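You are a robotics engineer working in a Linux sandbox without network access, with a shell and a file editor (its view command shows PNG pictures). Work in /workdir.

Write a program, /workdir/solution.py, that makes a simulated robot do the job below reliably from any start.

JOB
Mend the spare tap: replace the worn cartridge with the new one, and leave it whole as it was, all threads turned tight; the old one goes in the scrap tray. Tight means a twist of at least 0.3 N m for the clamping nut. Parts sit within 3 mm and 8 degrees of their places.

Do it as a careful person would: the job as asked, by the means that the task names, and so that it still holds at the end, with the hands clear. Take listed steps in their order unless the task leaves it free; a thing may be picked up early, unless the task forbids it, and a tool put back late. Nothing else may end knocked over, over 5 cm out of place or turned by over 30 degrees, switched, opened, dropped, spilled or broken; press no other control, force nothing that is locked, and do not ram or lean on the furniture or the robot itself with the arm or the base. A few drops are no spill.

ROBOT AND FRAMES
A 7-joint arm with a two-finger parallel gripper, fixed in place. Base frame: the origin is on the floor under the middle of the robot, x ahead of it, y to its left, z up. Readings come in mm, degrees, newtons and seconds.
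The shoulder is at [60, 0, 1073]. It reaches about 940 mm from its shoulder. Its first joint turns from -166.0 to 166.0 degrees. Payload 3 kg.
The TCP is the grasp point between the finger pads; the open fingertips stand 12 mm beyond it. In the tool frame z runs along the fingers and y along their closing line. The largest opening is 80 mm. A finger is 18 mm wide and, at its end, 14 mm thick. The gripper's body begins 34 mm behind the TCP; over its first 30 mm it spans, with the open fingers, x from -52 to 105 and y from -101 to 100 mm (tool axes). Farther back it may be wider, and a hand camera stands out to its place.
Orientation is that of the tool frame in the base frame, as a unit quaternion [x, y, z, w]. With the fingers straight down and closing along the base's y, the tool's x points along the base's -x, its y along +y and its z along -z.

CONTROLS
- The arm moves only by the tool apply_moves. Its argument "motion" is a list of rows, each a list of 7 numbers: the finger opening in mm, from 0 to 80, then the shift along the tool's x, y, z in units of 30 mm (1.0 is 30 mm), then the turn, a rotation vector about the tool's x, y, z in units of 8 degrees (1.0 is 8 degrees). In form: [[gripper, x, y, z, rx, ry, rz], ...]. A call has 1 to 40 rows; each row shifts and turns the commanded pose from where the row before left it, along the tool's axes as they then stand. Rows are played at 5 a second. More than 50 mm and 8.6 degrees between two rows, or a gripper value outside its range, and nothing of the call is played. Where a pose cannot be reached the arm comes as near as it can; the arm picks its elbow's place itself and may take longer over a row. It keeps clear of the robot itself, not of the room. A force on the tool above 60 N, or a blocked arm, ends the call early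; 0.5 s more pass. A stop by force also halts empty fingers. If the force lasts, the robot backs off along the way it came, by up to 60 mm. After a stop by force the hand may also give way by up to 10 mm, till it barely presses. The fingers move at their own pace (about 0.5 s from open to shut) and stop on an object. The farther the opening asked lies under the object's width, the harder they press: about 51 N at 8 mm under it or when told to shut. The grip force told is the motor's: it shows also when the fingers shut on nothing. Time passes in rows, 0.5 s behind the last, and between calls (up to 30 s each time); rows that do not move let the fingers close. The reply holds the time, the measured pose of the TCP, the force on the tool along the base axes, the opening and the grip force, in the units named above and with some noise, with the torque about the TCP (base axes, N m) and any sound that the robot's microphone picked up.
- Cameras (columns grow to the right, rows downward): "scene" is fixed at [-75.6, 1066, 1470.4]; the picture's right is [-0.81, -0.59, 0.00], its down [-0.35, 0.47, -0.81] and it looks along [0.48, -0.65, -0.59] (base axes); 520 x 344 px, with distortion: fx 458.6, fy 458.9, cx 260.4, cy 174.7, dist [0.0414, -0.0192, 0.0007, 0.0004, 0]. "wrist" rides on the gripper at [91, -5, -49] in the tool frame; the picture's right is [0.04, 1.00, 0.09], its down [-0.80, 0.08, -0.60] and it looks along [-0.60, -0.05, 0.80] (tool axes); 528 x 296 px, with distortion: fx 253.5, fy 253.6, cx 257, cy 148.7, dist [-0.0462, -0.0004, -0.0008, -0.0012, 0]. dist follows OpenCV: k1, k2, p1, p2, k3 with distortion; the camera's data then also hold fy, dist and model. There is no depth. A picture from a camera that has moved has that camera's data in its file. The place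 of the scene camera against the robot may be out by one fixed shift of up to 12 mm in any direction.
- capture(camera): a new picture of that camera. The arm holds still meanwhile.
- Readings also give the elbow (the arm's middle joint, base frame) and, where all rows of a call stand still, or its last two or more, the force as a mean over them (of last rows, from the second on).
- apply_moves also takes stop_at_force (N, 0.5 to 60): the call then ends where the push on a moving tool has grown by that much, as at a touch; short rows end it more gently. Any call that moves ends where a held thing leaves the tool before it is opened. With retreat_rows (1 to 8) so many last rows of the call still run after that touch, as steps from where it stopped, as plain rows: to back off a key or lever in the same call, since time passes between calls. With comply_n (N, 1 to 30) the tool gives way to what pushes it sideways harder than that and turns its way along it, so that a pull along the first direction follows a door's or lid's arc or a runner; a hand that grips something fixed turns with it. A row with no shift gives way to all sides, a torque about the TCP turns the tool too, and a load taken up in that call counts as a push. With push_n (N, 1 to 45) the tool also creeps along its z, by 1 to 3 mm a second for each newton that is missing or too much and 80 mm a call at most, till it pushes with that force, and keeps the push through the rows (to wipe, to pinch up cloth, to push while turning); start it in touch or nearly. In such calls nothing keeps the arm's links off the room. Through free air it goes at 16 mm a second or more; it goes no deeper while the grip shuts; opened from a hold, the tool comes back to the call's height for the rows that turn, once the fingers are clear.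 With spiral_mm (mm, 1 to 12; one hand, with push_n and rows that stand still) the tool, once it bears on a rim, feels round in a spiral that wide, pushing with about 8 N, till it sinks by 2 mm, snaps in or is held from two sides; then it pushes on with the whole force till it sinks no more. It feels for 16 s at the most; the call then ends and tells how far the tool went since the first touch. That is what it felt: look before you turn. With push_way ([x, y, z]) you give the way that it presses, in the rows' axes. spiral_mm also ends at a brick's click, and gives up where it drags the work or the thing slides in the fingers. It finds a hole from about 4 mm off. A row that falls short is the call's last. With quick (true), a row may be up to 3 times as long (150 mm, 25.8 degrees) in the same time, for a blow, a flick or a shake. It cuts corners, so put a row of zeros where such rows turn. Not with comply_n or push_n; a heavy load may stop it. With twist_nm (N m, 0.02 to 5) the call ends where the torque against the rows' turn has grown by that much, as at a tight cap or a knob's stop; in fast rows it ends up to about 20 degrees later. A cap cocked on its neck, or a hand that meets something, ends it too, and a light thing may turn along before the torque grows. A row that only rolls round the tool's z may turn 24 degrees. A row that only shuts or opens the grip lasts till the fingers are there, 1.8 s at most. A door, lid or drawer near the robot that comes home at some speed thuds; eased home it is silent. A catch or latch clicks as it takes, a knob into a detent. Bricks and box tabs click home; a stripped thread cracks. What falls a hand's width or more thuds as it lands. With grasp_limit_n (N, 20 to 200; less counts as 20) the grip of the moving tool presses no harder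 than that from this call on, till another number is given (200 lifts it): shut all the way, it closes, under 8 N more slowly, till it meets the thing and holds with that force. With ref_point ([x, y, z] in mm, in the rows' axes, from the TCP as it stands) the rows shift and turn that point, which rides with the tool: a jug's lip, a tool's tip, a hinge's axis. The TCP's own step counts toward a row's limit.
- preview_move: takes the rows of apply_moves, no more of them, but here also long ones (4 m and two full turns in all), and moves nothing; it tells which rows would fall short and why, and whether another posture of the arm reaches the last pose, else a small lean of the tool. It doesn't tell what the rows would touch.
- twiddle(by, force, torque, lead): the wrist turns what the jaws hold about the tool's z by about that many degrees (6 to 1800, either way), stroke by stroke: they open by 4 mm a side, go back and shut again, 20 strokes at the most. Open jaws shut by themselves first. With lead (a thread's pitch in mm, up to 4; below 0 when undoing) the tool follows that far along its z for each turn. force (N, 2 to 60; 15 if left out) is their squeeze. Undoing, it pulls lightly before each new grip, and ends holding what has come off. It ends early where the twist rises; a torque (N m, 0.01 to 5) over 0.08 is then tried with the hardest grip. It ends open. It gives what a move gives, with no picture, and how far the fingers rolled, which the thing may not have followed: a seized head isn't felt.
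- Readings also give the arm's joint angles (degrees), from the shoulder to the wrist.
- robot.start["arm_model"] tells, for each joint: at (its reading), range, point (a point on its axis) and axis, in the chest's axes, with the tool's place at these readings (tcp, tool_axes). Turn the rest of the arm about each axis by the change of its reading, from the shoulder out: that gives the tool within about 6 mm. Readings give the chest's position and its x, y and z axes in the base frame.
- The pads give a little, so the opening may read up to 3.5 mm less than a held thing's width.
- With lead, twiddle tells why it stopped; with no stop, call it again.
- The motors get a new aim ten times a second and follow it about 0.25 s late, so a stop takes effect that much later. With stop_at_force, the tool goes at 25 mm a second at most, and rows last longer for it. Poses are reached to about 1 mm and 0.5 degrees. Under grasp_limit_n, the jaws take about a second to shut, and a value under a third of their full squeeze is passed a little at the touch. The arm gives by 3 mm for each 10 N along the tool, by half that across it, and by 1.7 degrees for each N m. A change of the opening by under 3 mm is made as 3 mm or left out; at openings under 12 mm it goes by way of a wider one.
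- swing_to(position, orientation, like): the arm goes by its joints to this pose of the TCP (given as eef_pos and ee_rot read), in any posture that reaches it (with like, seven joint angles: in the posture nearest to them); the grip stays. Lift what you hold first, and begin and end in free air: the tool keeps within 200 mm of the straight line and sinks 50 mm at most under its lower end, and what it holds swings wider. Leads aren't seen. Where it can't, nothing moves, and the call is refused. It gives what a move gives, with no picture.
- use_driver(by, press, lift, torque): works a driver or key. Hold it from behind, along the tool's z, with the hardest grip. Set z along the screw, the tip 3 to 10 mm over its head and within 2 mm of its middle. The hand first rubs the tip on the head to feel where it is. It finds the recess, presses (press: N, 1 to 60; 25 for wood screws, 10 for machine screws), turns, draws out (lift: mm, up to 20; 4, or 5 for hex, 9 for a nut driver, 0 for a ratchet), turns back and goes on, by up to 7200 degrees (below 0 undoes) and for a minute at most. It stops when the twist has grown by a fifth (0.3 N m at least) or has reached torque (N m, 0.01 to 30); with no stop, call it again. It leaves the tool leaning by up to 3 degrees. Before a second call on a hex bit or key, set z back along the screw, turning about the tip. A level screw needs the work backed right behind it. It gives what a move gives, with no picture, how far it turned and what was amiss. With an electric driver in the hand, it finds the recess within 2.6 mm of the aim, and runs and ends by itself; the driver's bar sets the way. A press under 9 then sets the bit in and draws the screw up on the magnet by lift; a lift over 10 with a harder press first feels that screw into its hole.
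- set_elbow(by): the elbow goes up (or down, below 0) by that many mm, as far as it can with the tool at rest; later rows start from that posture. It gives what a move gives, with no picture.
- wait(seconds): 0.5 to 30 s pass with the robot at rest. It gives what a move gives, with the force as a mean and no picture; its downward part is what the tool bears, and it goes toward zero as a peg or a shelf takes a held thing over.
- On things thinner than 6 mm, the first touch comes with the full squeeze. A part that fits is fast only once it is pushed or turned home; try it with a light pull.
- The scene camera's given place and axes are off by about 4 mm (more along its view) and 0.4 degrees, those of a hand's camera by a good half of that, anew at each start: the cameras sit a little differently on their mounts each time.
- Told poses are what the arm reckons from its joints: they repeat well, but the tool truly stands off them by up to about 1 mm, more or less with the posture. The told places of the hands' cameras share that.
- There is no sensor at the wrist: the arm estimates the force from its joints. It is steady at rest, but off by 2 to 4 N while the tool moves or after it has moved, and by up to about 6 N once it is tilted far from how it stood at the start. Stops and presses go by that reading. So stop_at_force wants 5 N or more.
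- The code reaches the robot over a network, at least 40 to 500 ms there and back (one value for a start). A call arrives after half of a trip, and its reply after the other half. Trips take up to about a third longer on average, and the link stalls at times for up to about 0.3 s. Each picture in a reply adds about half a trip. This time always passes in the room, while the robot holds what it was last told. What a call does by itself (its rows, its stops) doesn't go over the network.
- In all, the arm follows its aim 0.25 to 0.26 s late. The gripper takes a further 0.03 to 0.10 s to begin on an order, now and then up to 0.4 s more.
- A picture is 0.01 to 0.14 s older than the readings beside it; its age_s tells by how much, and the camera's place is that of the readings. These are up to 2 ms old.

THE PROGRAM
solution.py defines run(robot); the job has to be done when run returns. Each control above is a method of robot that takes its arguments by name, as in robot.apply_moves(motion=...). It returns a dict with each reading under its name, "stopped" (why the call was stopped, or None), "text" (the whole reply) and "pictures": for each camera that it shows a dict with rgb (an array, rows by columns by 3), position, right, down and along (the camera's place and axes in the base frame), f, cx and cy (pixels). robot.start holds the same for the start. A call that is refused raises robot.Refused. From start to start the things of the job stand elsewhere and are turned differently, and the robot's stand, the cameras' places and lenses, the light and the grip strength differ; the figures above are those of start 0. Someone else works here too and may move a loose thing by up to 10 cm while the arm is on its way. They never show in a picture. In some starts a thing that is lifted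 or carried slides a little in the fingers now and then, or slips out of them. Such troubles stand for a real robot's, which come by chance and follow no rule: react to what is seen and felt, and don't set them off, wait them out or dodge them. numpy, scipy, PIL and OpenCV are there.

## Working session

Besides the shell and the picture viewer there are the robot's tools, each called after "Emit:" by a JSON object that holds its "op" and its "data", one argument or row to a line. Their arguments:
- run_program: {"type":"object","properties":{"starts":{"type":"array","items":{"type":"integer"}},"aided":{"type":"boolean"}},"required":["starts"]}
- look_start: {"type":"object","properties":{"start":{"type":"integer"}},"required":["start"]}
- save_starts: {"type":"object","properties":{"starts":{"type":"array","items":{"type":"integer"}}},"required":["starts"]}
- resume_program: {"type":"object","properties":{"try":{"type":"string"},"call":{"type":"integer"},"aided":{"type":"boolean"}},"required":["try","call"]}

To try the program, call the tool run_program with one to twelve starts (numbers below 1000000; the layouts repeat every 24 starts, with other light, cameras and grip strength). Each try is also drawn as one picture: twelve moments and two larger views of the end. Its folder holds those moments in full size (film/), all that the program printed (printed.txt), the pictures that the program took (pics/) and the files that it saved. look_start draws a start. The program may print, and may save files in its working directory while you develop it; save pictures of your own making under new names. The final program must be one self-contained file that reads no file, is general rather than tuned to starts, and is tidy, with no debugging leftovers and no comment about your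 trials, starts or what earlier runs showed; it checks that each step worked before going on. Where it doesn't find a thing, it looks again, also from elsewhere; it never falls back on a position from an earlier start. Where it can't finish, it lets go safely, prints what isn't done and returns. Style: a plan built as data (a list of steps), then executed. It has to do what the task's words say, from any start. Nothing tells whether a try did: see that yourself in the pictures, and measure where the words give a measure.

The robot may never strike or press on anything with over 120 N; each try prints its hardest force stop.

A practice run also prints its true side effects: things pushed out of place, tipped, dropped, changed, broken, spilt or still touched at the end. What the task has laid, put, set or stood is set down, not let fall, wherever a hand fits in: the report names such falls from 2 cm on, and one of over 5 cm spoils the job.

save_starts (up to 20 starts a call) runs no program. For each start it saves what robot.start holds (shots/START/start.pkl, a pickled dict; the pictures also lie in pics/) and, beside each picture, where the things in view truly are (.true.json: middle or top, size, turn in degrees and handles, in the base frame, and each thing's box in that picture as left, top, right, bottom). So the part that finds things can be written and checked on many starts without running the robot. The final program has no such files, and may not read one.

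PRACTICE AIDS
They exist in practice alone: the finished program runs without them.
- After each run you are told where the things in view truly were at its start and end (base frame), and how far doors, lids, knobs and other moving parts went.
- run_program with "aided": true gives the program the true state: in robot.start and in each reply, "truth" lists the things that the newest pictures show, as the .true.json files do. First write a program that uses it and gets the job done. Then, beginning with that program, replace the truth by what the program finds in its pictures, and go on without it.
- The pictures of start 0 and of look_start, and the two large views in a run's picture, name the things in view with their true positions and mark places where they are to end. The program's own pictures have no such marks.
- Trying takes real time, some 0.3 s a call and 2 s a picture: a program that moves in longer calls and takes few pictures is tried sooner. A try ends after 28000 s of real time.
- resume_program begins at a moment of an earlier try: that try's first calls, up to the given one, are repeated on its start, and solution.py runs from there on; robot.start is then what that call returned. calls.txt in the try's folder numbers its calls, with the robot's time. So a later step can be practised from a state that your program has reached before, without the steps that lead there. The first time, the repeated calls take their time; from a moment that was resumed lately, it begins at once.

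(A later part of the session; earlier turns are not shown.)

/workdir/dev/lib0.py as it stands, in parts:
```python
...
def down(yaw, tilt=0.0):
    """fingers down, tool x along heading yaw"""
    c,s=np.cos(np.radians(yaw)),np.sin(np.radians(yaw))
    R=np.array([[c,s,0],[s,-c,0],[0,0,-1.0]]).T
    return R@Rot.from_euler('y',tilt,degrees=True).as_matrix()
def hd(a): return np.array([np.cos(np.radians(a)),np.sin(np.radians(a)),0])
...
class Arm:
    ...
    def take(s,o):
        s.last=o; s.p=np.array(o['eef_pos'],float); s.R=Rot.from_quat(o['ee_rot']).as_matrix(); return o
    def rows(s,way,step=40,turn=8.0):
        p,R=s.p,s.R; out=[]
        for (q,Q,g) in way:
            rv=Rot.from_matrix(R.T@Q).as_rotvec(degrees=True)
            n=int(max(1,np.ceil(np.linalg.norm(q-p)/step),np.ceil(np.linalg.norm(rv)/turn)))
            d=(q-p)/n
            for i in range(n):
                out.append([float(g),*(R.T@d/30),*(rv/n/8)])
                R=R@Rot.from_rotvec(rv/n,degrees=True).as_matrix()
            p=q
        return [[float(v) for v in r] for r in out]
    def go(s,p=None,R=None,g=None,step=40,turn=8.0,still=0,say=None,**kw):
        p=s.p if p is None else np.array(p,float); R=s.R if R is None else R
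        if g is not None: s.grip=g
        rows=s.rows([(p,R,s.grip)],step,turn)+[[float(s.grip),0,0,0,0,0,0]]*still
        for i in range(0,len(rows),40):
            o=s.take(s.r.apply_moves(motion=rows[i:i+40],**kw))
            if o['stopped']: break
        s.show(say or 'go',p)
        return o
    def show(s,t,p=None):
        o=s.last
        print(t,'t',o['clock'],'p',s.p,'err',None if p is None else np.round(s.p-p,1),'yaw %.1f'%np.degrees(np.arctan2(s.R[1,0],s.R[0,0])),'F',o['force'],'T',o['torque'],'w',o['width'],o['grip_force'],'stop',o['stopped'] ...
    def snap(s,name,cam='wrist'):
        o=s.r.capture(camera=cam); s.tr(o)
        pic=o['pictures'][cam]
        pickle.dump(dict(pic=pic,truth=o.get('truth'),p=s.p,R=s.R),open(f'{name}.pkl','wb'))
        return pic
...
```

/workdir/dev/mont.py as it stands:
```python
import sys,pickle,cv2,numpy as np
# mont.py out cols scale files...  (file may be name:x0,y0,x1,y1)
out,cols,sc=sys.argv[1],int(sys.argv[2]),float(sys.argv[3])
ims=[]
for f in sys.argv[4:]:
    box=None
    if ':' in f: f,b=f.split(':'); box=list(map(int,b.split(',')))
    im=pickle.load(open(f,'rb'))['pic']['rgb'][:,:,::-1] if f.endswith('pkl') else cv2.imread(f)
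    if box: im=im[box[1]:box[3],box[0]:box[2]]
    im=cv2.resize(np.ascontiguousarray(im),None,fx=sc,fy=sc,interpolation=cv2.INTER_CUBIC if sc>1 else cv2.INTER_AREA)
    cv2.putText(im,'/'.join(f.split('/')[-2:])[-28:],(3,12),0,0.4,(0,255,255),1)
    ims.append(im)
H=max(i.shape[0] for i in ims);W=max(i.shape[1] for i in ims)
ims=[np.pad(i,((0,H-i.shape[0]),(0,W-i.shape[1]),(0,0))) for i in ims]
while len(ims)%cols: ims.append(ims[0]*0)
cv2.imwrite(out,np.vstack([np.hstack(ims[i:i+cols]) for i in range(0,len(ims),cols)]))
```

View /tmp/a.png

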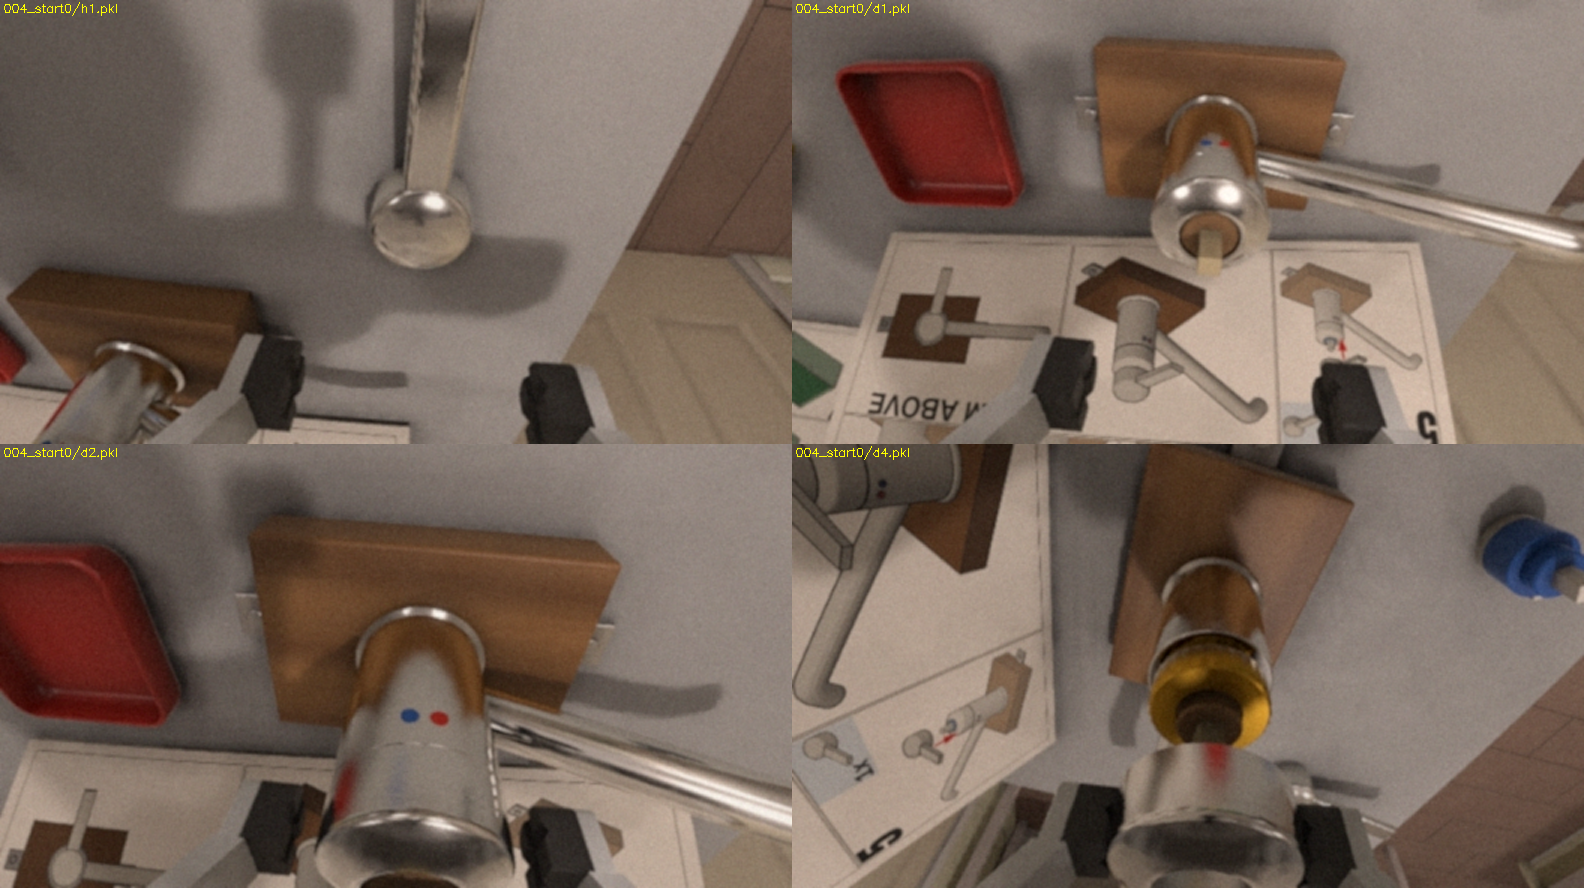

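```bash
cd /workdir; sed -i "s/,'stop',o\['stopped'\],extra(o))/,[e[:70] for e in extra(o)])/" dev/lib0.py; cat >> dev/lib0.py <<'EOF'
def pt(a,*names):
    for n in names:
        t=a.truth.get(n)
        if t: print('   TRUE',n,t['centre'],t['size'],t['yaw'],t['tilt'],t['foot_top_z'])
EOF
cat > dev/e3.py <<'EOF'
def run(robot):
    a=Arm(robot)
    h=-176; ax=np.array([472,559,0.]); tz=737; top=891
    spot=ax+hd(h)*110+hd(h-90)*70
    a.go(spot+Z*(top+10),down(h))
    a.go(spot+Z*(tz+14+8),down(h),step=20)
    a.go(a.p-Z*14,step=2,stop_at_force=6,say='touch')
    a.go(g=65,say='open')
    a.go(a.p+Z*70); a.snap('d1'); pt(a,'dome cover')
    a.go(spot+Z*(top+20),down(h))
    a.go(ax+Z*(top+10),down(h)); a.snap('n1');pt(a,'clamping nut','worn cartridge')
    a.go(ax+Z*(847),down(h),step=15); a.snap('n2')
    for i in range(4):
        o=a.take(robot.twiddle(by=-360,force=25,lead=-1.5)); a.show('tw')
        a.snap('n3'); pt(a,'clamping nut','worn cartridge')
        if o['grip_force']>3: break
    a.grip=30
    a.go(a.p+Z*50,step=10,say='up')
    a.snap('n4'); pt(a,'worn cartridge','clamping nut')
EOF
cat dev/lib0.py dev/e3.py > solution.py
```

```text
(no output)
```

Emit:
{"op": "resume_program", "data": {
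  "try": "runs/004_start0",
  "call": 20,
  "aided": true
}}

```text
start 0: the program ran to its end; ended at 171 s after 21 calls; force stops 0; side effects: tp nut is still touched; picture: runs/005_start0/film.png
truly, at the start (base frame, mm): new cartridge middle [334.0, 485.0, 766.0], turned -143.0 degrees; dome cover middle [472.0, 559.0, 842.0], turned -86.0 degrees; mixer handle middle [438.0, 557.0, 873.0], turned -86.0 degrees; scrap tray top [502.0, 383.0, 741.0], turned -84.0 degrees
truly, at the end (base frame, mm): new cartridge middle [334.0, 485.0, 766.0], turned -143.0 degrees; clamping nut middle [472.0, 559.0, 900.0], turned -74.0 degrees; dome cover middle [358.0, 621.0, 749.0], turned -119.0 degrees; mixer handle middle [317.0, 700.0, 754.0], turned -86.0 degrees; worn cartridge middle [471.0, 559.0, 842.0], turned -86.0 degrees; scrap tray top [502.0, 383.0, 741.0], turned -84.0 degrees; spare tap leaflet middle [666.0, 531.0, 870.0], turned -82.0 degrees; scrap tray middle [502.0, 383.0, 748.0], turned -84.0 degrees; dish soap bar middle [547.0, 211.0, 748.0], turned -35.0 degrees; green mailer left inner wall middle [351.0, 175.0, 739.0], turned to 0.0 degrees (shut 90.0, open 0.0)
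truly, parts that move: green mailer left inner wall turns from 90 (shut) to 0 (open) degrees: 0 at the start, 0 to 0 on the way, 0 at the end; green mailer left wall top turns from 90 (shut) to 0 (open) degrees: 0 at the start, 0 to 0 on the way, 0 at the end; green mailer left lid wing turns from 90 (shut) to 0 (open) degrees: 0 at the start, 0 to 0 on the way, 0 at the end
 0.0 ['mean force: [0.09, 0.55, 0.71]']
go t 48.3 p [358.3 620.7 821.3] err [ 0.3 -0.2 -0.2] yaw -176.2 F [0.0, -1.1, -1.0] T [-0.01, 0.04, 0.07] w 65.5 0.0 []
   TRUE dome cover [358.0, 621.0, 749.0] [46.0, 46.0, 24.0] -119.0 0 [737.0, 761.0]
go t 49.6 p [357.3 621.5 910.7] err [-0.1  0.3 -0.3] yaw -176.2 F [-0.7, 0.7, -0.2] T [-0.05, -0.03, 0.03] w 65.5 0.0 []
go t 51.0 p [471.9 559.9 901.7] err [-0.1  0.9  0.7] yaw -175.9 F [-0.3, -0.1, -1.3] T [-0.07, 0.04, 0.13] w 65.5 0.0 []
   TRUE clamping nut [472.0, 559.0, 840.0] [42.0, 42.0, 13.0] 22.0 0 [834.0, 847.0]
   TRUE worn cartridge [471.0, 559.0, 842.0] [32.0, 34.0, 57.0] -86.0 0 [813.0, 871.0]
go t 52.5 p [472.5 559.3 846.7] err [ 0.5  0.3 -0.3] yaw -176.0 F [-0.4, -0.6, -0.5] T [-0.02, -0.07, 0.18] w 65.5 0.0 []
tw t 78.6 p [472.6 558.9 847.8] err None yaw 4.5 F [-0.6, 0.9, -1.3] T [-0.11, -0.15, -0.07] w 63.8 0.0 ['mean force: [-0.62, 0.86, -1.36]', 'fingers rolled: -360.0', 'strokes: 3']
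   TRUE clamping nut [472.0, 559.0, 842.0] [42.0, 42.0, 13.0] 22.0 0 [835.0, 848.0]
   TRUE worn cartridge [471.0, 559.0, 842.0] [32.0, 34.0, 57.0] -86.0 0 [813.0, 871.0]
tw t 113.8 p [472.2 559.  849.3] err None yaw 4.7 F [-0.2, 0.6, -0.5] T [-0.22, -0.01, 0.06] w 63.8 0.0 ['mean force: [-0.19, 0.62, -0.5]', 'fingers rolled: -360.0', 'strokes: 4']
   TRUE clamping nut [472.0, 559.0, 843.0] [42.0, 42.0, 13.0] 23.0 0 [837.0, 850.0]
   TRUE worn cartridge [471.0, 559.0, 842.0] [32.0, 34.0, 57.0] -86.0 0 [813.0, 871.0]
tw t 149.9 p [472.2 559.1 850.6] err None yaw 5.0 F [-0.4, -0.8, -1.7] T [0.07, 0.01, -0.02] w 63.8 0.0 ['mean force: [-0.4, -0.71, -1.74]', 'fingers rolled: -360.0', 'strokes: 4']
   TRUE clamping nut [472.0, 559.0, 845.0] [42.0, 42.0, 13.0] 25.0 0 [838.0, 851.0]
   TRUE worn cartridge [471.0, 559.0, 842.0] [32.0, 34.0, 57.0] -86.0 0 [813.0, 871.0]
tw t 169.6 p [472.8 559.6 856.4] err None yaw 85.2 F [0.2, -0.6, -0.9] T [0.02, 0.05, -0.07] w 41.7 24.1 ['fingers rolled: -260.0', 'strokes: 2', 'stopped: it has come off its thread and is still held']
   TRUE clamping nut [472.0, 559.0, 850.0] [42.0, 42.0, 13.0] -74.0 2 [843.0, 857.0]
   TRUE worn cartridge [471.0, 559.0, 842.0] [32.0, 34.0, 57.0] -86.0 0 [813.0, 871.0]
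up t 171.2 p [472.6 559.4 906.6] err [-0.2 -0.2  0.2] yaw 85.2 F [0.1, -0.5, -1.5] T [0.13, 0.08, 0.03] w 41.4 49.0 []
   TRUE worn cartridge [471.0, 559.0, 842.0] [32.0, 34.0, 57.0] -86.0 0 [813.0, 871.0]
   TRUE clamping nut [472.0, 559.0, 900.0] [42.0, 42.0, 13.0] -74.0 2 [893.0, 907.0]
```

```bash
cd /workdir; tail -3 runs/005_start0/calls.txt; sed -i "s/        s.show(say or 'go',p)/        if say or o['stopped'] or 'heard' in o['text']: s.show(say or 'go',p)/" dev/lib0.py; cat > dev/e4.py <<'EOF'
def run(robot):
    a=Arm(robot)
    h=-176; ax=np.array([472,559,0.]); tz=737; top=891
    spot=ax+hd(h)*110+hd(h-90)*0
    a.go(spot+Z*(top+10),down(h))
    a.go(spot+Z*(tz+14+8),down(h),step=20)
    a.go(a.p-Z*14,step=2,stop_at_force=6,say='touch')
    a.go(g=60,say='open')
    a.go(a.p+Z*70); a.snap('n1'); pt(a,'clamping nut')
    a.go(spot+Z*(top+20),down(h))
    a.go(ax+Z*(top+10),down(h)); a.snap('w1');pt(a,'clamping nut','worn cartridge')
    a.go(ax+Z*(858),down(h),step=15,g=40); a.snap('w2')
    a.go(g=0,say='shut',still=2)
    for i in range(3):
        a.go(a.p+Z*4,step=2,still=2,say='pull')
    a.go(a.p+Z*50,step=4,say='up'); a.snap('w3'); pt(a,'worn cartridge')
    tr=np.array([502,383,0.])
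    a.go(tr+Z*a.p[2])
    a.go(tr+Z*(741+45+8),step=20)
    a.go(a.p-Z*14,step=2,stop_at_force=6,say='touch')
    a.go(g=45)
    a.go(a.p+Z*60); a.snap('w4'); pt(a,'worn cartridge')
    a.go(tr+Z*900)
    a.go(ax+Z*880,g=80); a.snap('b1')
    a.go(ax+Z*940-hd(h)*100,down(h,30)); a.snap('b2')
    a.go(ax+Z*900,down(h))
    a.go(ax+Z*890,down(h+90)); a.snap('b3')
    a.go(ax+Z*890,down(h+179)); a.snap('b4')
    a.go(ax+Z*900,down(h))
EOF
cat dev/lib0.py dev/e4.py > solution.py
```

```text
39 169.6 s capture
40 171.2 s apply_moves
41 171.3 s capture
```

Emit:
{"op": "resume_program", "data": {
  "try": "runs/005_start0",
  "call": 41,
  "aided": true
}}

```text
start 0: the program ran to its end; ended at 207 s after 34 calls; force stops 0; side effects: none; picture: runs/006_start0/film.png
truly, at the start (base frame, mm): new cartridge middle [334.0, 485.0, 766.0], turned -143.0 degrees; dome cover middle [472.0, 559.0, 842.0], turned -86.0 degrees; mixer handle middle [438.0, 557.0, 873.0], turned -86.0 degrees; scrap tray top [502.0, 383.0, 741.0], turned -84.0 degrees
truly, at the end (base frame, mm): new cartridge middle [334.0, 485.0, 766.0], turned -143.0 degrees; clamping nut middle [358.0, 569.0, 744.0], turned 97.0 degrees; dome cover middle [358.0, 621.0, 749.0], turned -119.0 degrees; mixer handle middle [317.0, 700.0, 754.0], turned -86.0 degrees; worn cartridge middle [471.0, 559.0, 842.0], turned -86.0 degrees; scrap tray top [502.0, 383.0, 741.0], turned -84.0 degrees; spare tap leaflet middle [666.0, 531.0, 870.0], turned -82.0 degrees; scrap tray middle [502.0, 383.0, 748.0], turned -84.0 degrees; dish soap bar middle [547.0, 211.0, 748.0], turned -35.0 degrees; green mailer left inner wall middle [351.0, 175.0, 739.0], turned to 0.0 degrees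 (shut 90.0, open 0.0)
truly, parts that move: green mailer left inner wall turns from 90 (shut) to 0 (open) degrees: 0 at the start, 0 to 0 on the way, 0 at the end; green mailer left wall top turns from 90 (shut) to 0 (open) degrees: 0 at the start, 0 to 0 on the way, 0 at the end; green mailer left lid wing turns from 90 (shut) to 0 (open) degrees: 0 at the start, 0 to 0 on the way, 0 at the end
touch t 176.0 p [432.4 556.3 890.7] err [0.  0.4 0.1] yaw 121.8 F [-1.1, 0.6, -0.3] T [-0.16, -0.13, 0.11] w 41.4 49.9 []
open t 177.0 p [432.4 556.3 890.8] err [0.  0.  0.1] yaw 121.8 F [-1.2, 0.6, 0.1] T [-0.15, -0.14, 0.14] w 60.5 0.1 ['mean force: [-1.23, 0.6, 0.01]', 'heard: thud']
   TRUE clamping nut [358.0, 569.0, 744.0] [42.0, 42.0, 13.0] 97.0 0 [737.0, 750.0]
   TRUE clamping nut [358.0, 569.0, 744.0] [42.0, 42.0, 13.0] 97.0 0 [737.0, 750.0]
   TRUE worn cartridge [471.0, 559.0, 842.0] [32.0, 34.0, 57.0] -86.0 0 [813.0, 871.0]
shut t 182.0 p [432.  555.7 960.5] err [0. 0. 0.] yaw 121.8 F [0.4, 0.1, -3.2] T [-0.03, 0.11, -0.09] w 0.0 35.2 ['mean force: [0.43, 0.17, -3.19]']
pull t 183.3 p [432.  555.7 964.6] err [0.  0.  0.1] yaw 121.8 F [-0.2, 0.8, -2.1] T [-0.17, 0.01, -0.02] w 0.0 34.3 ['mean force: [-0.21, 0.83, -2.04]']
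pull t 184.7 p [431.8 555.7 968.6] err [-0.2  0.   0. ] yaw 121.8 F [-0.3, 0.5, -1.7] T [-0.07, 0.08, -0.09] w 0.0 35.0 ['mean force: [-0.27, 0.5, -1.73]']
pull t 186.1 p [431.9 555.6 972.5] err [ 0.1 -0.1 -0.1] yaw 121.8 F [0.4, 0.5, -1.5] T [-0.03, 0.16, -0.12] w 0.0 34.4 ['mean force: [0.4, 0.46, -1.44]']
up t 187.8 p [432.4 554.6 990.8] err [  0.5  -1.  -31.7] yaw 121.3 F [0.2, 0.4, -0.4] T [-0.01, 0.04, -0.07] w 0.0 34.4 ['out of reach, approached as far as the arm can: row 6 (row 6: joint 7 ']
   TRUE worn cartridge [471.0, 559.0, 842.0] [32.0, 34.0, 57.0] -86.0 0 [813.0, 871.0]
touch t 191.7 p [443.3 530.1 961.7] err [-0.1  1.1  0.4] yaw 120.9 F [0.4, -0.9, 0.9] T [0.01, -0.02, 0.09] w 0.0 34.0 []
   TRUE worn cartridge [471.0, 559.0, 842.0] [32.0, 34.0, 57.0] -86.0 0 [813.0, 871.0]
```

```bash
cd /workdir; python3 - <<'EOF'
s=open('dev/lib0.py').read()
a=s.index('    def rows(');b=s.index('    def go(')
s=s[:a]+'''    def rows(s,way,step=40,turn=8.0):
        p,R=s.p,s.R; out=[]
        for (q,Q,g) in way:
            y0,y1=unwound(p,R),unwound(q,Q)
            l0=Rot.from_matrix(down(y0).T@R).as_rotvec(degrees=True); l1=Rot.from_matrix(down(y1).T@Q).as_rotvec(degrees=True)
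            n=int(max(1,np.ceil(np.linalg.norm(q-p)/step),np.ceil(np.hypot(y1-y0,np.linalg.norm(l1-l0))/turn)))
            d=(q-p)/n
            for i in range(1,n+1):
                N=down(y0+(y1-y0)*i/n)@Rot.from_rotvec(l0+(l1-l0)*i/n,degrees=True).as_matrix()
                out.append([float(g),*(R.T@d/30),*(Rot.from_matrix(R.T@N).as_rotvec(degrees=True)/8)])
                R=N
            p=q
        return [[float(v) for v in r] for r in out]
'''+s[b:]+'''
def unwound(p,R):
    mid=np.degrees(np.arctan2(p[1],p[0]-60))+180+45
    return mid+(np.degrees(np.arctan2(R[1,0],R[0,0]))-mid+180)%360-180
'''
s=s.replace("or 'heard' in o['text']:","or 'heard' in o['text'] or 'reach' in o['text']:").replace("        return o\n    def show","        assert 'out of reach' not in o['text']\n        return o\n    def show")
open('dev/lib0.py','w').write(s)
EOF
cat dev/lib0.py dev/e4.py > solution.py
```

```text
(no output)
```

Emit:
{"op": "resume_program", "data": {
  "try": "runs/005_start0",
  "call": 41,
  "aided": true
}}

```text
start 0: the program crashed; ended at 211 s after 27 calls; force stops 0; side effects: none; picture: runs/007_start0/film.png
truly, at the start (base frame, mm): new cartridge middle [334.0, 485.0, 766.0], turned -143.0 degrees; dome cover middle [472.0, 559.0, 842.0], turned -86.0 degrees; mixer handle middle [438.0, 557.0, 873.0], turned -86.0 degrees; scrap tray top [502.0, 383.0, 741.0], turned -84.0 degrees
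truly, at the end (base frame, mm): new cartridge middle [334.0, 485.0, 766.0], turned -143.0 degrees; clamping nut middle [362.0, 552.0, 744.0], turned 24.0 degrees; dome cover middle [358.0, 621.0, 749.0], turned -119.0 degrees; mixer handle middle [317.0, 700.0, 754.0], turned -86.0 degrees; worn cartridge middle [500.0, 383.0, 770.0], turned -86.0 degrees; scrap tray top [502.0, 383.0, 741.0], turned -84.0 degrees; spare tap leaflet middle [666.0, 531.0, 870.0], turned -82.0 degrees; scrap tray middle [502.0, 383.0, 748.0], turned -84.0 degrees; dish soap bar middle [547.0, 211.0, 748.0], turned -35.0 degrees
truly, parts that move: green mailer left inner wall turns from 90 (shut) to 0 (open) degrees: 0 at the start, 0 to 0 on the way, 0 at the end; green mailer left wall top turns from 90 (shut) to 0 (open) degrees: 0 at the start, 0 to 0 on the way, 0 at the end; green mailer left back ear turns from 90 (shut) to 0 (open) degrees: 0 at the start, 0 to 0 on the way, 0 at the end; green mailer left outer wall turns from 90 (shut) to 0 (open) degrees: 0 at the start, 0 to 0 on the way, 0 at the end; green mailer left lid wing turns from 90 (shut) to 0 (open) degrees: 0 at the start, 0 to 0 on the way, 0 at the end; green mailer lid turns from 90 (shut) to 0 (open) degrees: -0 at the start, -0 to -0 on the way, -0 at the end; green mailer left front ear turns from 90 (shut) to 0 (open) degrees: -0 at the start, -0 to -0 on the way, -0 at the end
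touch t 182.5 p [361.1 552.2 750.1] err [-0.2  0.3  5.3] yaw -176.1 F [0.8, 0.3, 0.7] T [0.1, 0.2, 0.18] w 41.4 49.9 ['stopped in row 6: the force on the tool changed by as much as was aske']
open t 183.5 p [361.1 552.1 750. ] err [ 0.  -0.1 -0.1] yaw -176.1 F [0.8, 0.3, 0.5] T [0.09, 0.22, 0.18] w 60.5 0.1 ['mean force: [0.85, 0.23, 0.48]']
   TRUE clamping nut [362.0, 552.0, 744.0] [42.0, 42.0, 13.0] 24.0 0 [737.0, 750.0]
   TRUE clamping nut [362.0, 552.0, 744.0] [42.0, 42.0, 13.0] 24.0 0 [737.0, 750.0]
   TRUE worn cartridge [471.0, 559.0, 842.0] [32.0, 34.0, 57.0] -86.0 0 [813.0, 871.0]
shut t 191.2 p [472.6 559.  858.4] err [-0.4  0.7  0.7] yaw -176.0 F [1.5, 2.9, -0.3] T [-0.03, 0.16, 0.14] w 21.0 51.2 ['mean force: [1.32, 2.16, -0.52]']
pull t 192.6 p [472.8 558.6 859.9] err [ 0.2 -0.4 -2.5] yaw -176.0 F [1.5, 3.4, -5.3] T [-0.06, 0.1, 0.07] w 21.0 50.7 ['mean force: [1.82, 3.36, -5.27]']
pull t 193.9 p [472.8 558.5 863.6] err [ 0.  -0.1 -0.3] yaw -176.0 F [0.8, 3.2, -5.5] T [0.08, -0.02, -0.06] w 21.0 50.6 ['mean force: [0.65, 3.23, -5.45]']
pull t 195.3 p [472.7 558.6 866.8] err [-0.1  0.1 -0.8] yaw -176.0 F [1.1, 4.0, -6.0] T [0.06, -0.01, -0.1] w 21.0 50.5 ['mean force: [1.12, 4.05, -5.94]']
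up t 198.5 p [472.1 558.5 919.3] err [-0.6 -0.1  2.5] yaw -176.0 F [0.0, 0.1, -2.5] T [-0.04, 0.04, -0.04] w 21.0 50.6 []
   TRUE worn cartridge [470.0, 558.0, 903.0] [32.0, 34.0, 57.0] -86.0 1 [874.0, 932.0]
touch t 203.9 p [502.1 382.3 786.1] err [0.1 0.  7. ] yaw -176.0 F [-1.0, 0.7, 1.0] T [-0.22, 0.02, 0.13] w 20.7 51.2 ['stopped in row 6: the force on the tool changed by as much as was aske']
   TRUE worn cartridge [500.0, 383.0, 770.0] [32.0, 34.0, 57.0] -86.0 0 [741.0, 799.0]
go t 211.1 p [544.4 563.8 924.6] err [-27.4  -2.2 -15.4] yaw -176.0 F [0.4, 0.9, -2.2] T [-0.15, 0.07, -0.05] w 79.8 0.1 ['out of reach, approached as far as the arm can: row 4 (row 4: the arm ']
Traceback (most recent call last):
  File "solution.py", line 85, in run
    a.go(ax+Z*940-hd(h)*100,down(h,30)); a.snap('b2')
    ~~~~^^^^^^^^^^^^^^^^^^^^^^^^^^^^^^^
  File "solution.py", line 40, in go
    assert 'out of reach' not in o['text']
           ^^^^^^^^^^^^^^^^^^^^^^^^^^^^^^^
AssertionError
```

```bash
cd /workdir; R=runs/007_start0; tail -4 $R/calls.txt; B=150,40,400,290; python3 dev/mont.py /tmp/a.png 3 2 runs/005_start0/{d1,n1}.pkl:$B $R/{n1,w1,w4,b1}.pkl:$B
```

```text
65 207.0 s apply_moves
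66 209.3 s apply_moves
67 209.4 s capture
68 211.1 s apply_moves
```

View /tmp/a.png

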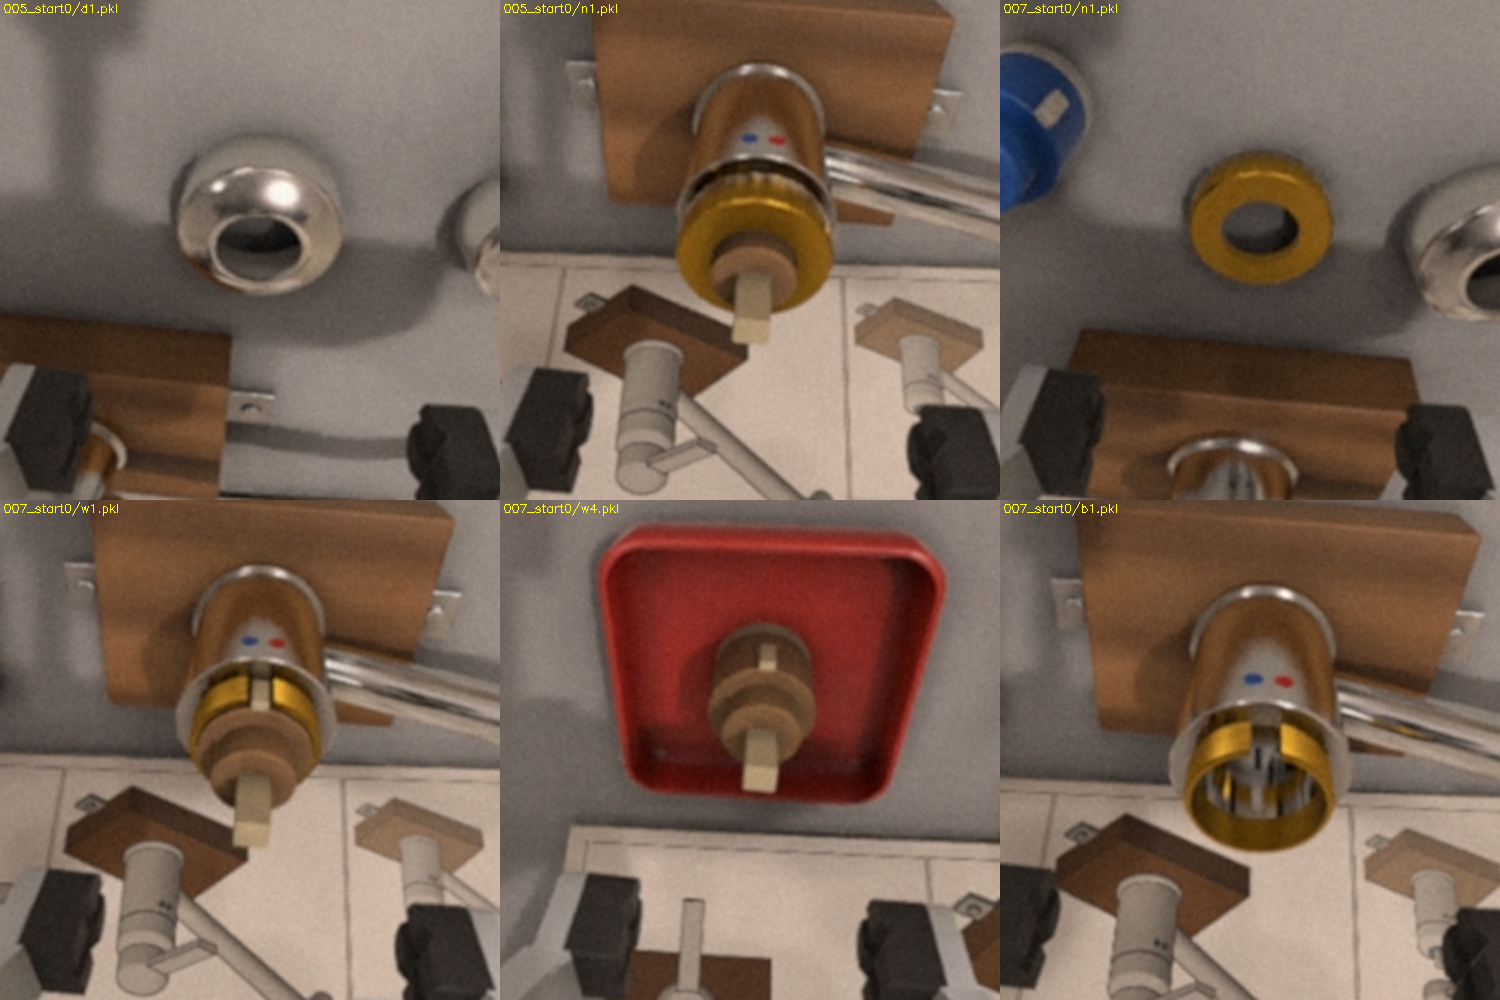

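```bash
cd /workdir; cat > dev/e5.py <<'EOF'
def run(robot):
    a=Arm(robot)
    h=-176; ax=np.array([472,559,0.]); tz=737; top=891
    nc=np.array([334,485,0.])-hd(127)*1.0
    a.go(ax+Z*920)
    a.go(nc+Z*920,down(157),g=45)
    a.go(nc+Z*(tz+45),down(157),step=20)
    a.go(nc+Z*(tz+45),down(157),step=20)
    a.go(g=0,say='shut',still=2)
    a.go(nc+Z*920,step=20); a.snap('c1'); pt(a,'new cartridge')
    a.go(ax+Z*920,down(h+30))
    a.go(ax+Z*895,down(h+30)); a.go(ax+Z*895,down(h+30),say='above'); a.snap('c2'); pt(a,'new cartridge')
    a.go(ax+Z*850,step=3,stop_at_force=12,say='in'); a.snap('c3'); pt(a,'new cartridge')
    a.go(still=8,push_n=20,say='push'); a.snap('c4'); pt(a,'new cartridge')
    a.go(still=8,push_n=2,say='ease')
    a.go(g=45,say='open')
    a.go(ax+Z*920); a.snap('c5'); pt(a,'new cartridge')
    n=np.array([361.5,552,0])
    a.go(n+Z*920,down(h),g=56)
    a.go(n+Z*750.5,down(h),step=20);a.go(n+Z*750.5,down(h))
    a.go(g=0,say='shut',still=2)
    a.go(n+Z*920,step=20); a.go(ax+Z*920,down(h));a.go(ax+Z*890,down(h));a.go(ax+Z*890,down(h),say='above'); a.snap('n1'); pt(a,'clamping nut')
    a.go(ax+Z*840,step=3,stop_at_force=7,say='on'); a.snap('n2'); pt(a,'clamping nut')
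    for i in range(3):
        o=a.take(robot.twiddle(by=900,force=25,lead=1.5,torque=0.6)); a.show('tw')
        a.snap('n3'); pt(a,'clamping nut','new cartridge')
        if o['stopped']: break
EOF
cat dev/lib0.py dev/e5.py > solution.py
```

```text
(no output)
```

Emit:
{"op": "resume_program", "data": {
  "try": "runs/007_start0",
  "call": 67,
  "aided": true
}}

```text
start 0: the program ran to its end; ended at 353 s after 34 calls; force stops 0; side effects: the hand isn't clear of tp new; picture: runs/008_start0/film.png
truly, at the start (base frame, mm): new cartridge middle [334.0, 485.0, 766.0], turned -143.0 degrees; dome cover middle [472.0, 559.0, 842.0], turned -86.0 degrees; mixer handle middle [438.0, 557.0, 873.0], turned -86.0 degrees; scrap tray top [502.0, 383.0, 741.0], turned -84.0 degrees
truly, at the end (base frame, mm): new cartridge middle [471.0, 559.0, 842.0], turned -86.0 degrees; clamping nut middle [472.0, 559.0, 840.0], turned -115.0 degrees; dome cover middle [358.0, 621.0, 749.0], turned -119.0 degrees; mixer handle middle [317.0, 700.0, 754.0], turned -86.0 degrees; worn cartridge middle [500.0, 383.0, 770.0], turned -86.0 degrees; scrap tray top [502.0, 383.0, 741.0], turned -84.0 degrees; spare tap leaflet middle [666.0, 531.0, 870.0], turned -82.0 degrees; scrap tray middle [502.0, 383.0, 748.0], turned -84.0 degrees; dish soap bar middle [547.0, 211.0, 748.0], turned -35.0 degrees; green mailer left inner wall middle [351.0, 175.0, 739.0], turned to 0.0 degrees (shut 90.0, open 0.0); green mailer left wall top middle [358.0, 142.0, 739.0], turned to 0.0 degrees (shut 90.0, open 0.0); green mailer left lid wing middle [551.0, 131.0, 739.0], turned to 0.0 degrees (shut 90.0, open 0.0)
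truly, parts that move: green mailer left inner wall turns from 90 (shut) to 0 (open) degrees: 0 at the start, 0 to 0 on the way, 0 at the end; green mailer left wall top turns from 90 (shut) to 0 (open) degrees: 0 at the start, 0 to 0 on the way, 0 at the end; green mailer left back ear turns from 90 (shut) to 0 (open) degrees: 0 at the start, 0 to 0 on the way, 0 at the end; green mailer left outer wall turns from 90 (shut) to 0 (open) degrees: 0 at the start, 0 to 0 on the way, 0 at the end; green mailer left lid wing turns from 90 (shut) to 0 (open) degrees: 0 at the start, 0 to 0 on the way, 0 at the end; green mailer lid turns from 90 (shut) to 0 (open) degrees: -0 at the start, -0 to -0 on the way, -0 at the end; green mailer left front ear turns from 90 (shut) to 0 (open) degrees: -0 at the start, -0 to -0 on the way, -0 at the end
.6] err [ 0.  -0.2 -1.4] yaw -145.9 F [0.2, 1.0, -0.5] T [-0.12, 0.23, 0.04] w 20.7 51.0 []
   TRUE new cartridge [471.0, 559.0, 877.0] [32.0, 34.0, 57.0] -86.0 0 [848.0, 906.0]
in t 226.4 p [472.1 559.4 858.5] err [0.1 0.4 8.5] yaw -145.9 F [1.0, -0.9, 1.8] T [-0.04, 0.15, 0.09] w 20.7 50.7 ['stopped in row 15: the force on the tool changed by as much as was ask']
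   TRUE new cartridge [471.0, 559.0, 842.0] [32.0, 34.0, 57.0] -86.0 0 [813.0, 871.0]
push t 228.9 p [472.1 559.4 858.4] err [ 0.   0.  -0.1] yaw -145.9 F [-2.0, -5.5, 19.3] T [-0.23, 0.22, 0.08] w 20.7 51.0 ['mean force: [-1.67, -4.9, 17.31]']
   TRUE new cartridge [471.0, 559.0, 842.0] [32.0, 34.0, 57.0] -86.0 0 [813.0, 871.0]
ease t 231.4 p [472.1 559.4 858.4] err [0. 0. 0.] yaw -145.9 F [3.1, 1.6, 1.6] T [-0.03, 0.09, 0.1] w 20.7 51.1 ['mean force: [2.45, 0.82, 3.19]']
open t 232.4 p [471.6 559.2 856.8] err [-0.5 -0.2 -1.6] yaw -145.9 F [0.6, 0.8, -0.4] T [-0.07, 0.15, 0.0] w 44.8 0.1 ['mean force: [1.12, 0.99, 0.07]']
   TRUE new cartridge [471.0, 559.0, 842.0] [32.0, 34.0, 57.0] -86.0 0 [813.0, 871.0]
shut t 239.4 p [360.8 551.5 750. ] err [-0.3  0.1  0. ] yaw -176.3 F [-0.2, 1.9, -0.3] T [-0.22, -0.02, 0.08] w 41.2 51.1 ['mean force: [-0.04, 1.38, -0.28]']
above t 244.4 p [472.  559.3 889.7] err [ 0.   0.3 -0.3] yaw -176.2 F [-0.4, 0.7, -1.2] T [-0.03, 0.01, 0.01] w 41.2 51.3 []
   TRUE clamping nut [473.0, 559.0, 883.0] [42.0, 42.0, 13.0] 25.0 1 [877.0, 890.0]
on t 248.1 p [471.5 559.  851.6] err [-0.5  0.  11.6] yaw -176.2 F [-0.9, 0.6, 0.3] T [-0.15, -0.01, 0.19] w 41.2 51.0 ['stopped in row 15: the force on the tool changed by as much as was ask']
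   TRUE clamping nut [472.0, 559.0, 845.0] [42.0, 42.0, 13.0] 25.0 0 [838.0, 851.0]
tw t 312.8 p [472.3 559.  847.6] err None yaw -176.6 F [-0.7, 0.7, -1.4] T [-0.14, -0.07, -0.01] w 63.6 0.0 ['mean force: [-0.68, 0.53, -1.51]', 'fingers rolled: 900.0', 'strokes: 6']
   TRUE clamping nut [472.0, 559.0, 841.0] [42.0, 42.0, 13.0] -156.0 0 [835.0, 848.0]
   TRUE new cartridge [471.0, 559.0, 842.0] [32.0, 34.0, 57.0] -86.0 0 [813.0, 871.0]
tw t 353.1 p [472.6 558.9 847.2] err None yaw 151.9 F [0.5, 1.4, -2.1] T [-0.2, 0.0, 0.01] w 63.3 0.1 ['mean force: [0.71, 1.55, -1.88]', 'fingers rolled: 390.0', 'strokes: 4', 'stopped: the twist at the wrist rose to the torque asked for']
   TRUE clamping nut [472.0, 559.0, 840.0] [42.0, 42.0, 13.0] -115.0 0 [834.0, 846.0]
   TRUE new cartridge [471.0, 559.0, 842.0] [32.0, 34.0, 57.0] -86.0 0 [813.0, 871.0]
```

```bash
cd /workdir; tail -1 runs/008_start0/calls.txt; grep -n heard runs/008_start0/printed.txt | cut -c1-250; cat > dev/e6.py <<'EOF'
def run(robot):
    a=Arm(robot)
    h=-176; ax=np.array([472,559,0.]); tz=737; top=891
    y=np.degrees(np.arctan2(a.R[1,0],a.R[0,0]))
    a.go(g=0,say='shut',still=2)
    for i in range(4):
        a.take(robot.apply_moves(motion=[[0,0,0,0,0,0,0.125]]*2+[[0]*7]*2)); a.show('tw')
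    a.snap('n'); pt(a,'clamping nut')
    a.go(g=62,say='open')
    a.go(ax+Z*920)
    n=np.array([358,621,0])
    a.go(n+Z*920,down(h))
    a.go(n+Z*751,down(h),step=20);a.go(n+Z*751,down(h))
    a.go(g=0,say='shut',still=2)
    a.go(n+Z*920,step=20); a.go(ax+Z*920,down(h));a.go(ax+Z*890,down(h));a.go(ax+Z*890,down(h)); a.snap('d1'); pt(a,'dome cover')
    a.go(ax+Z*835,step=3,stop_at_force=7,say='on'); a.snap('d2'); pt(a,'dome cover')
    a.go(still=8,push_n=40,say='push'); a.snap('d3'); pt(a,'dome cover')
    a.go(still=8,push_n=2,say='ease')
    a.go(g=62)
    a.go(ax+Z*920)
    n=np.array([351.4,701.8,0])
    a.go(n+Z*920,down(h))
    a.go(n+Z*758,down(h),step=20);a.go(n+Z*758,down(h))
    a.go(g=0,say='shut',still=2)
    a.go(n+Z*930,step=20); a.go(ax+Z*930,down(h));a.go(ax+Z*900,down(h));a.go(ax+Z*900,down(h)); a.snap('h1'); pt(a,'mixer handle')
    a.go(ax+Z*865,step=3,stop_at_force=7,say='on'); a.snap('h2'); pt(a,'mixer handle')
    a.go(still=8,push_n=44,say='push'); a.snap('h3'); pt(a,'mixer handle')
    a.go(still=8,push_n=2,say='ease')
    a.go(g=62)
    a.go(ax+Z*1000); a.snap('h4'); pt(a,'mixer handle','dome cover')
EOF
cat dev/lib0.py dev/e6.py > solution.py
```

```text
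101 353.1 s capture
```

Emit:
{"op": "resume_program", "data": {
  "try": "runs/008_start0",
  "call": 101,
  "aided": true
}}

```text
start 0: the program ran to its end; ended at 407 s after 41 calls; force stops 0; side effects: none; picture: runs/009_start0/film.png
truly, at the start (base frame, mm): new cartridge middle [334.0, 485.0, 766.0], turned -143.0 degrees; dome cover middle [472.0, 559.0, 842.0], turned -86.0 degrees; mixer handle middle [438.0, 557.0, 873.0], turned -86.0 degrees; scrap tray top [502.0, 383.0, 741.0], turned -84.0 degrees
truly, at the end (base frame, mm): dome cover middle [472.0, 559.0, 842.0], turned -118.0 degrees; mixer handle middle [438.0, 557.0, 873.0], turned -87.0 degrees; worn cartridge middle [500.0, 383.0, 770.0], turned -86.0 degrees; scrap tray top [502.0, 383.0, 741.0], turned -84.0 degrees; spare tap leaflet middle [666.0, 531.0, 870.0], turned -82.0 degrees; scrap tray middle [502.0, 383.0, 748.0], turned -84.0 degrees; dish soap bar middle [547.0, 211.0, 748.0], turned -35.0 degrees
truly, parts that move: green mailer left inner wall turns from 90 (shut) to 0 (open) degrees: 0 at the start, 0 to 0 on the way, 0 at the end; green mailer left wall top turns from 90 (shut) to 0 (open) degrees: 0 at the start, 0 to 0 on the way, 0 at the end; green mailer left outer wall turns from 90 (shut) to 0 (open) degrees: 0 at the start, 0 to 0 on the way, 0 at the end; green mailer left back ear turns from 90 (shut) to 0 (open) degrees: 0 at the start, 0 to 0 on the way, 0 at the end; green mailer left front ear turns from 90 (shut) to 0 (open) degrees: -0 at the start, -0 to -0 on the way, -0 at the end; green mailer left lid wing turns from 90 (shut) to 0 (open) degrees: 0 at the start, 0 to 0 on the way, 0 at the end
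0, 0.3] T [-0.56, 0.44, 0.75] w 41.4 51.3 ['mean force: [-0.12, 0.77, 0.0]']
tw t 360.1 p [471.9 559.3 847. ] err None yaw 145.1 F [1.5, 1.1, 0.0] T [-0.12, 0.22, 0.7] w 41.4 51.1 ['mean force: [-0.1, -0.46, 0.74]']
   TRUE clamping nut [472.0, 559.0, 840.0] [42.0, 42.0, 13.0] -117.0 0 [834.0, 846.0]
open t 361.3 p [472.2 559.2 847.1] err [ 0.3 -0.1  0.1] yaw 144.0 F [-0.7, 1.3, -0.2] T [-0.11, -0.03, 0.02] w 61.6 0.1 ['mean force: [-0.33, -0.06, -0.52]']
shut t 368.6 p [357.4 621.3 750.6] err [0.2 0.  0. ] yaw -176.1 F [-0.1, 0.2, -0.1] T [-0.1, -0.03, 0.07] w 46.5 50.9 ['mean force: [-0.07, 0.2, -0.1]']
   TRUE dome cover [473.0, 559.0, 888.0] [46.0, 46.0, 24.0] -119.0 0 [876.0, 900.0]
on t 377.2 p [471.9 559.3 858.9] err [-0.1  0.3 23.9] yaw -175.6 F [-0.1, 0.7, -1.5] T [-0.19, -0.08, 0.0] w 46.5 51.2 ['stopped in row 13: the force on the tool changed by as much as was ask']
   TRUE dome cover [473.0, 559.0, 858.0] [46.0, 46.0, 24.0] -119.0 1 [845.0, 870.0]
push t 379.7 p [471.8 559.  842.7] err [ -0.1  -0.3 -16.2] yaw -175.6 F [-12.1, -16.6, 39.4] T [-0.25, -0.06, 0.14] w 46.5 50.8 ['mean force: [-7.18, -9.76, 22.58]', 'heard: snap']
   TRUE dome cover [472.0, 559.0, 842.0] [46.0, 46.0, 24.0] -118.0 0 [830.0, 854.0]
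ease t 382.1 p [471.7 559.  842.8] err [-0.1  0.   0.1] yaw -175.6 F [-1.0, -0.8, 1.1] T [0.01, -0.16, 0.15] w 46.5 50.7 ['mean force: [-2.4, -2.77, 6.05]']
shut t 390.3 p [350.9 700.8 757. ] err [ 0.1 -0.1 -0.1] yaw -176.0 F [0.0, 1.1, -0.6] T [-0.08, -0.03, 0.18] w 40.0 52.0 ['mean force: [0.06, 1.0, -0.48]']
   TRUE mixer handle [439.0, 558.0, 898.0] [41.0, 108.0, 34.0] -87.0 0 [880.0, 915.0]
on t 400.0 p [471.9 559.6 877. ] err [-0.1  0.6 12. ] yaw -176.2 F [-0.6, -0.8, -0.1] T [0.13, 0.0, 0.1] w 40.0 51.1 ['stopped in row 10: the force on the tool changed by as much as was ask']
   TRUE mixer handle [438.0, 558.0, 875.0] [41.0, 108.0, 34.0] -87.0 0 [857.0, 892.0]
push t 402.5 p [473.2 559.2 871.2] err [ 1.3 -0.4 -5.8] yaw -176.2 F [-10.5, -16.6, 43.6] T [-0.25, 0.11, 0.1] w 40.0 51.2 ['mean force: [-8.11, -12.56, 31.79]', 'heard: snap']
   TRUE mixer handle [438.0, 557.0, 873.0] [41.0, 108.0, 34.0] -87.0 0 [856.0, 891.0]
ease t 405.0 p [473.2 559.2 871.2] err [0. 0. 0.] yaw -176.2 F [1.6, -0.9, 1.2] T [0.15, -0.2, 0.11] w 40.0 51.0 ['mean force: [-0.09, -2.87, 6.57]']
   TRUE mixer handle [438.0, 557.0, 873.0] [41.0, 108.0, 34.0] -87.0 0 [856.0, 891.0]
   TRUE dome cover [472.0, 559.0, 842.0] [46.0, 46.0, 24.0] -118.0 0 [830.0, 854.0]
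```

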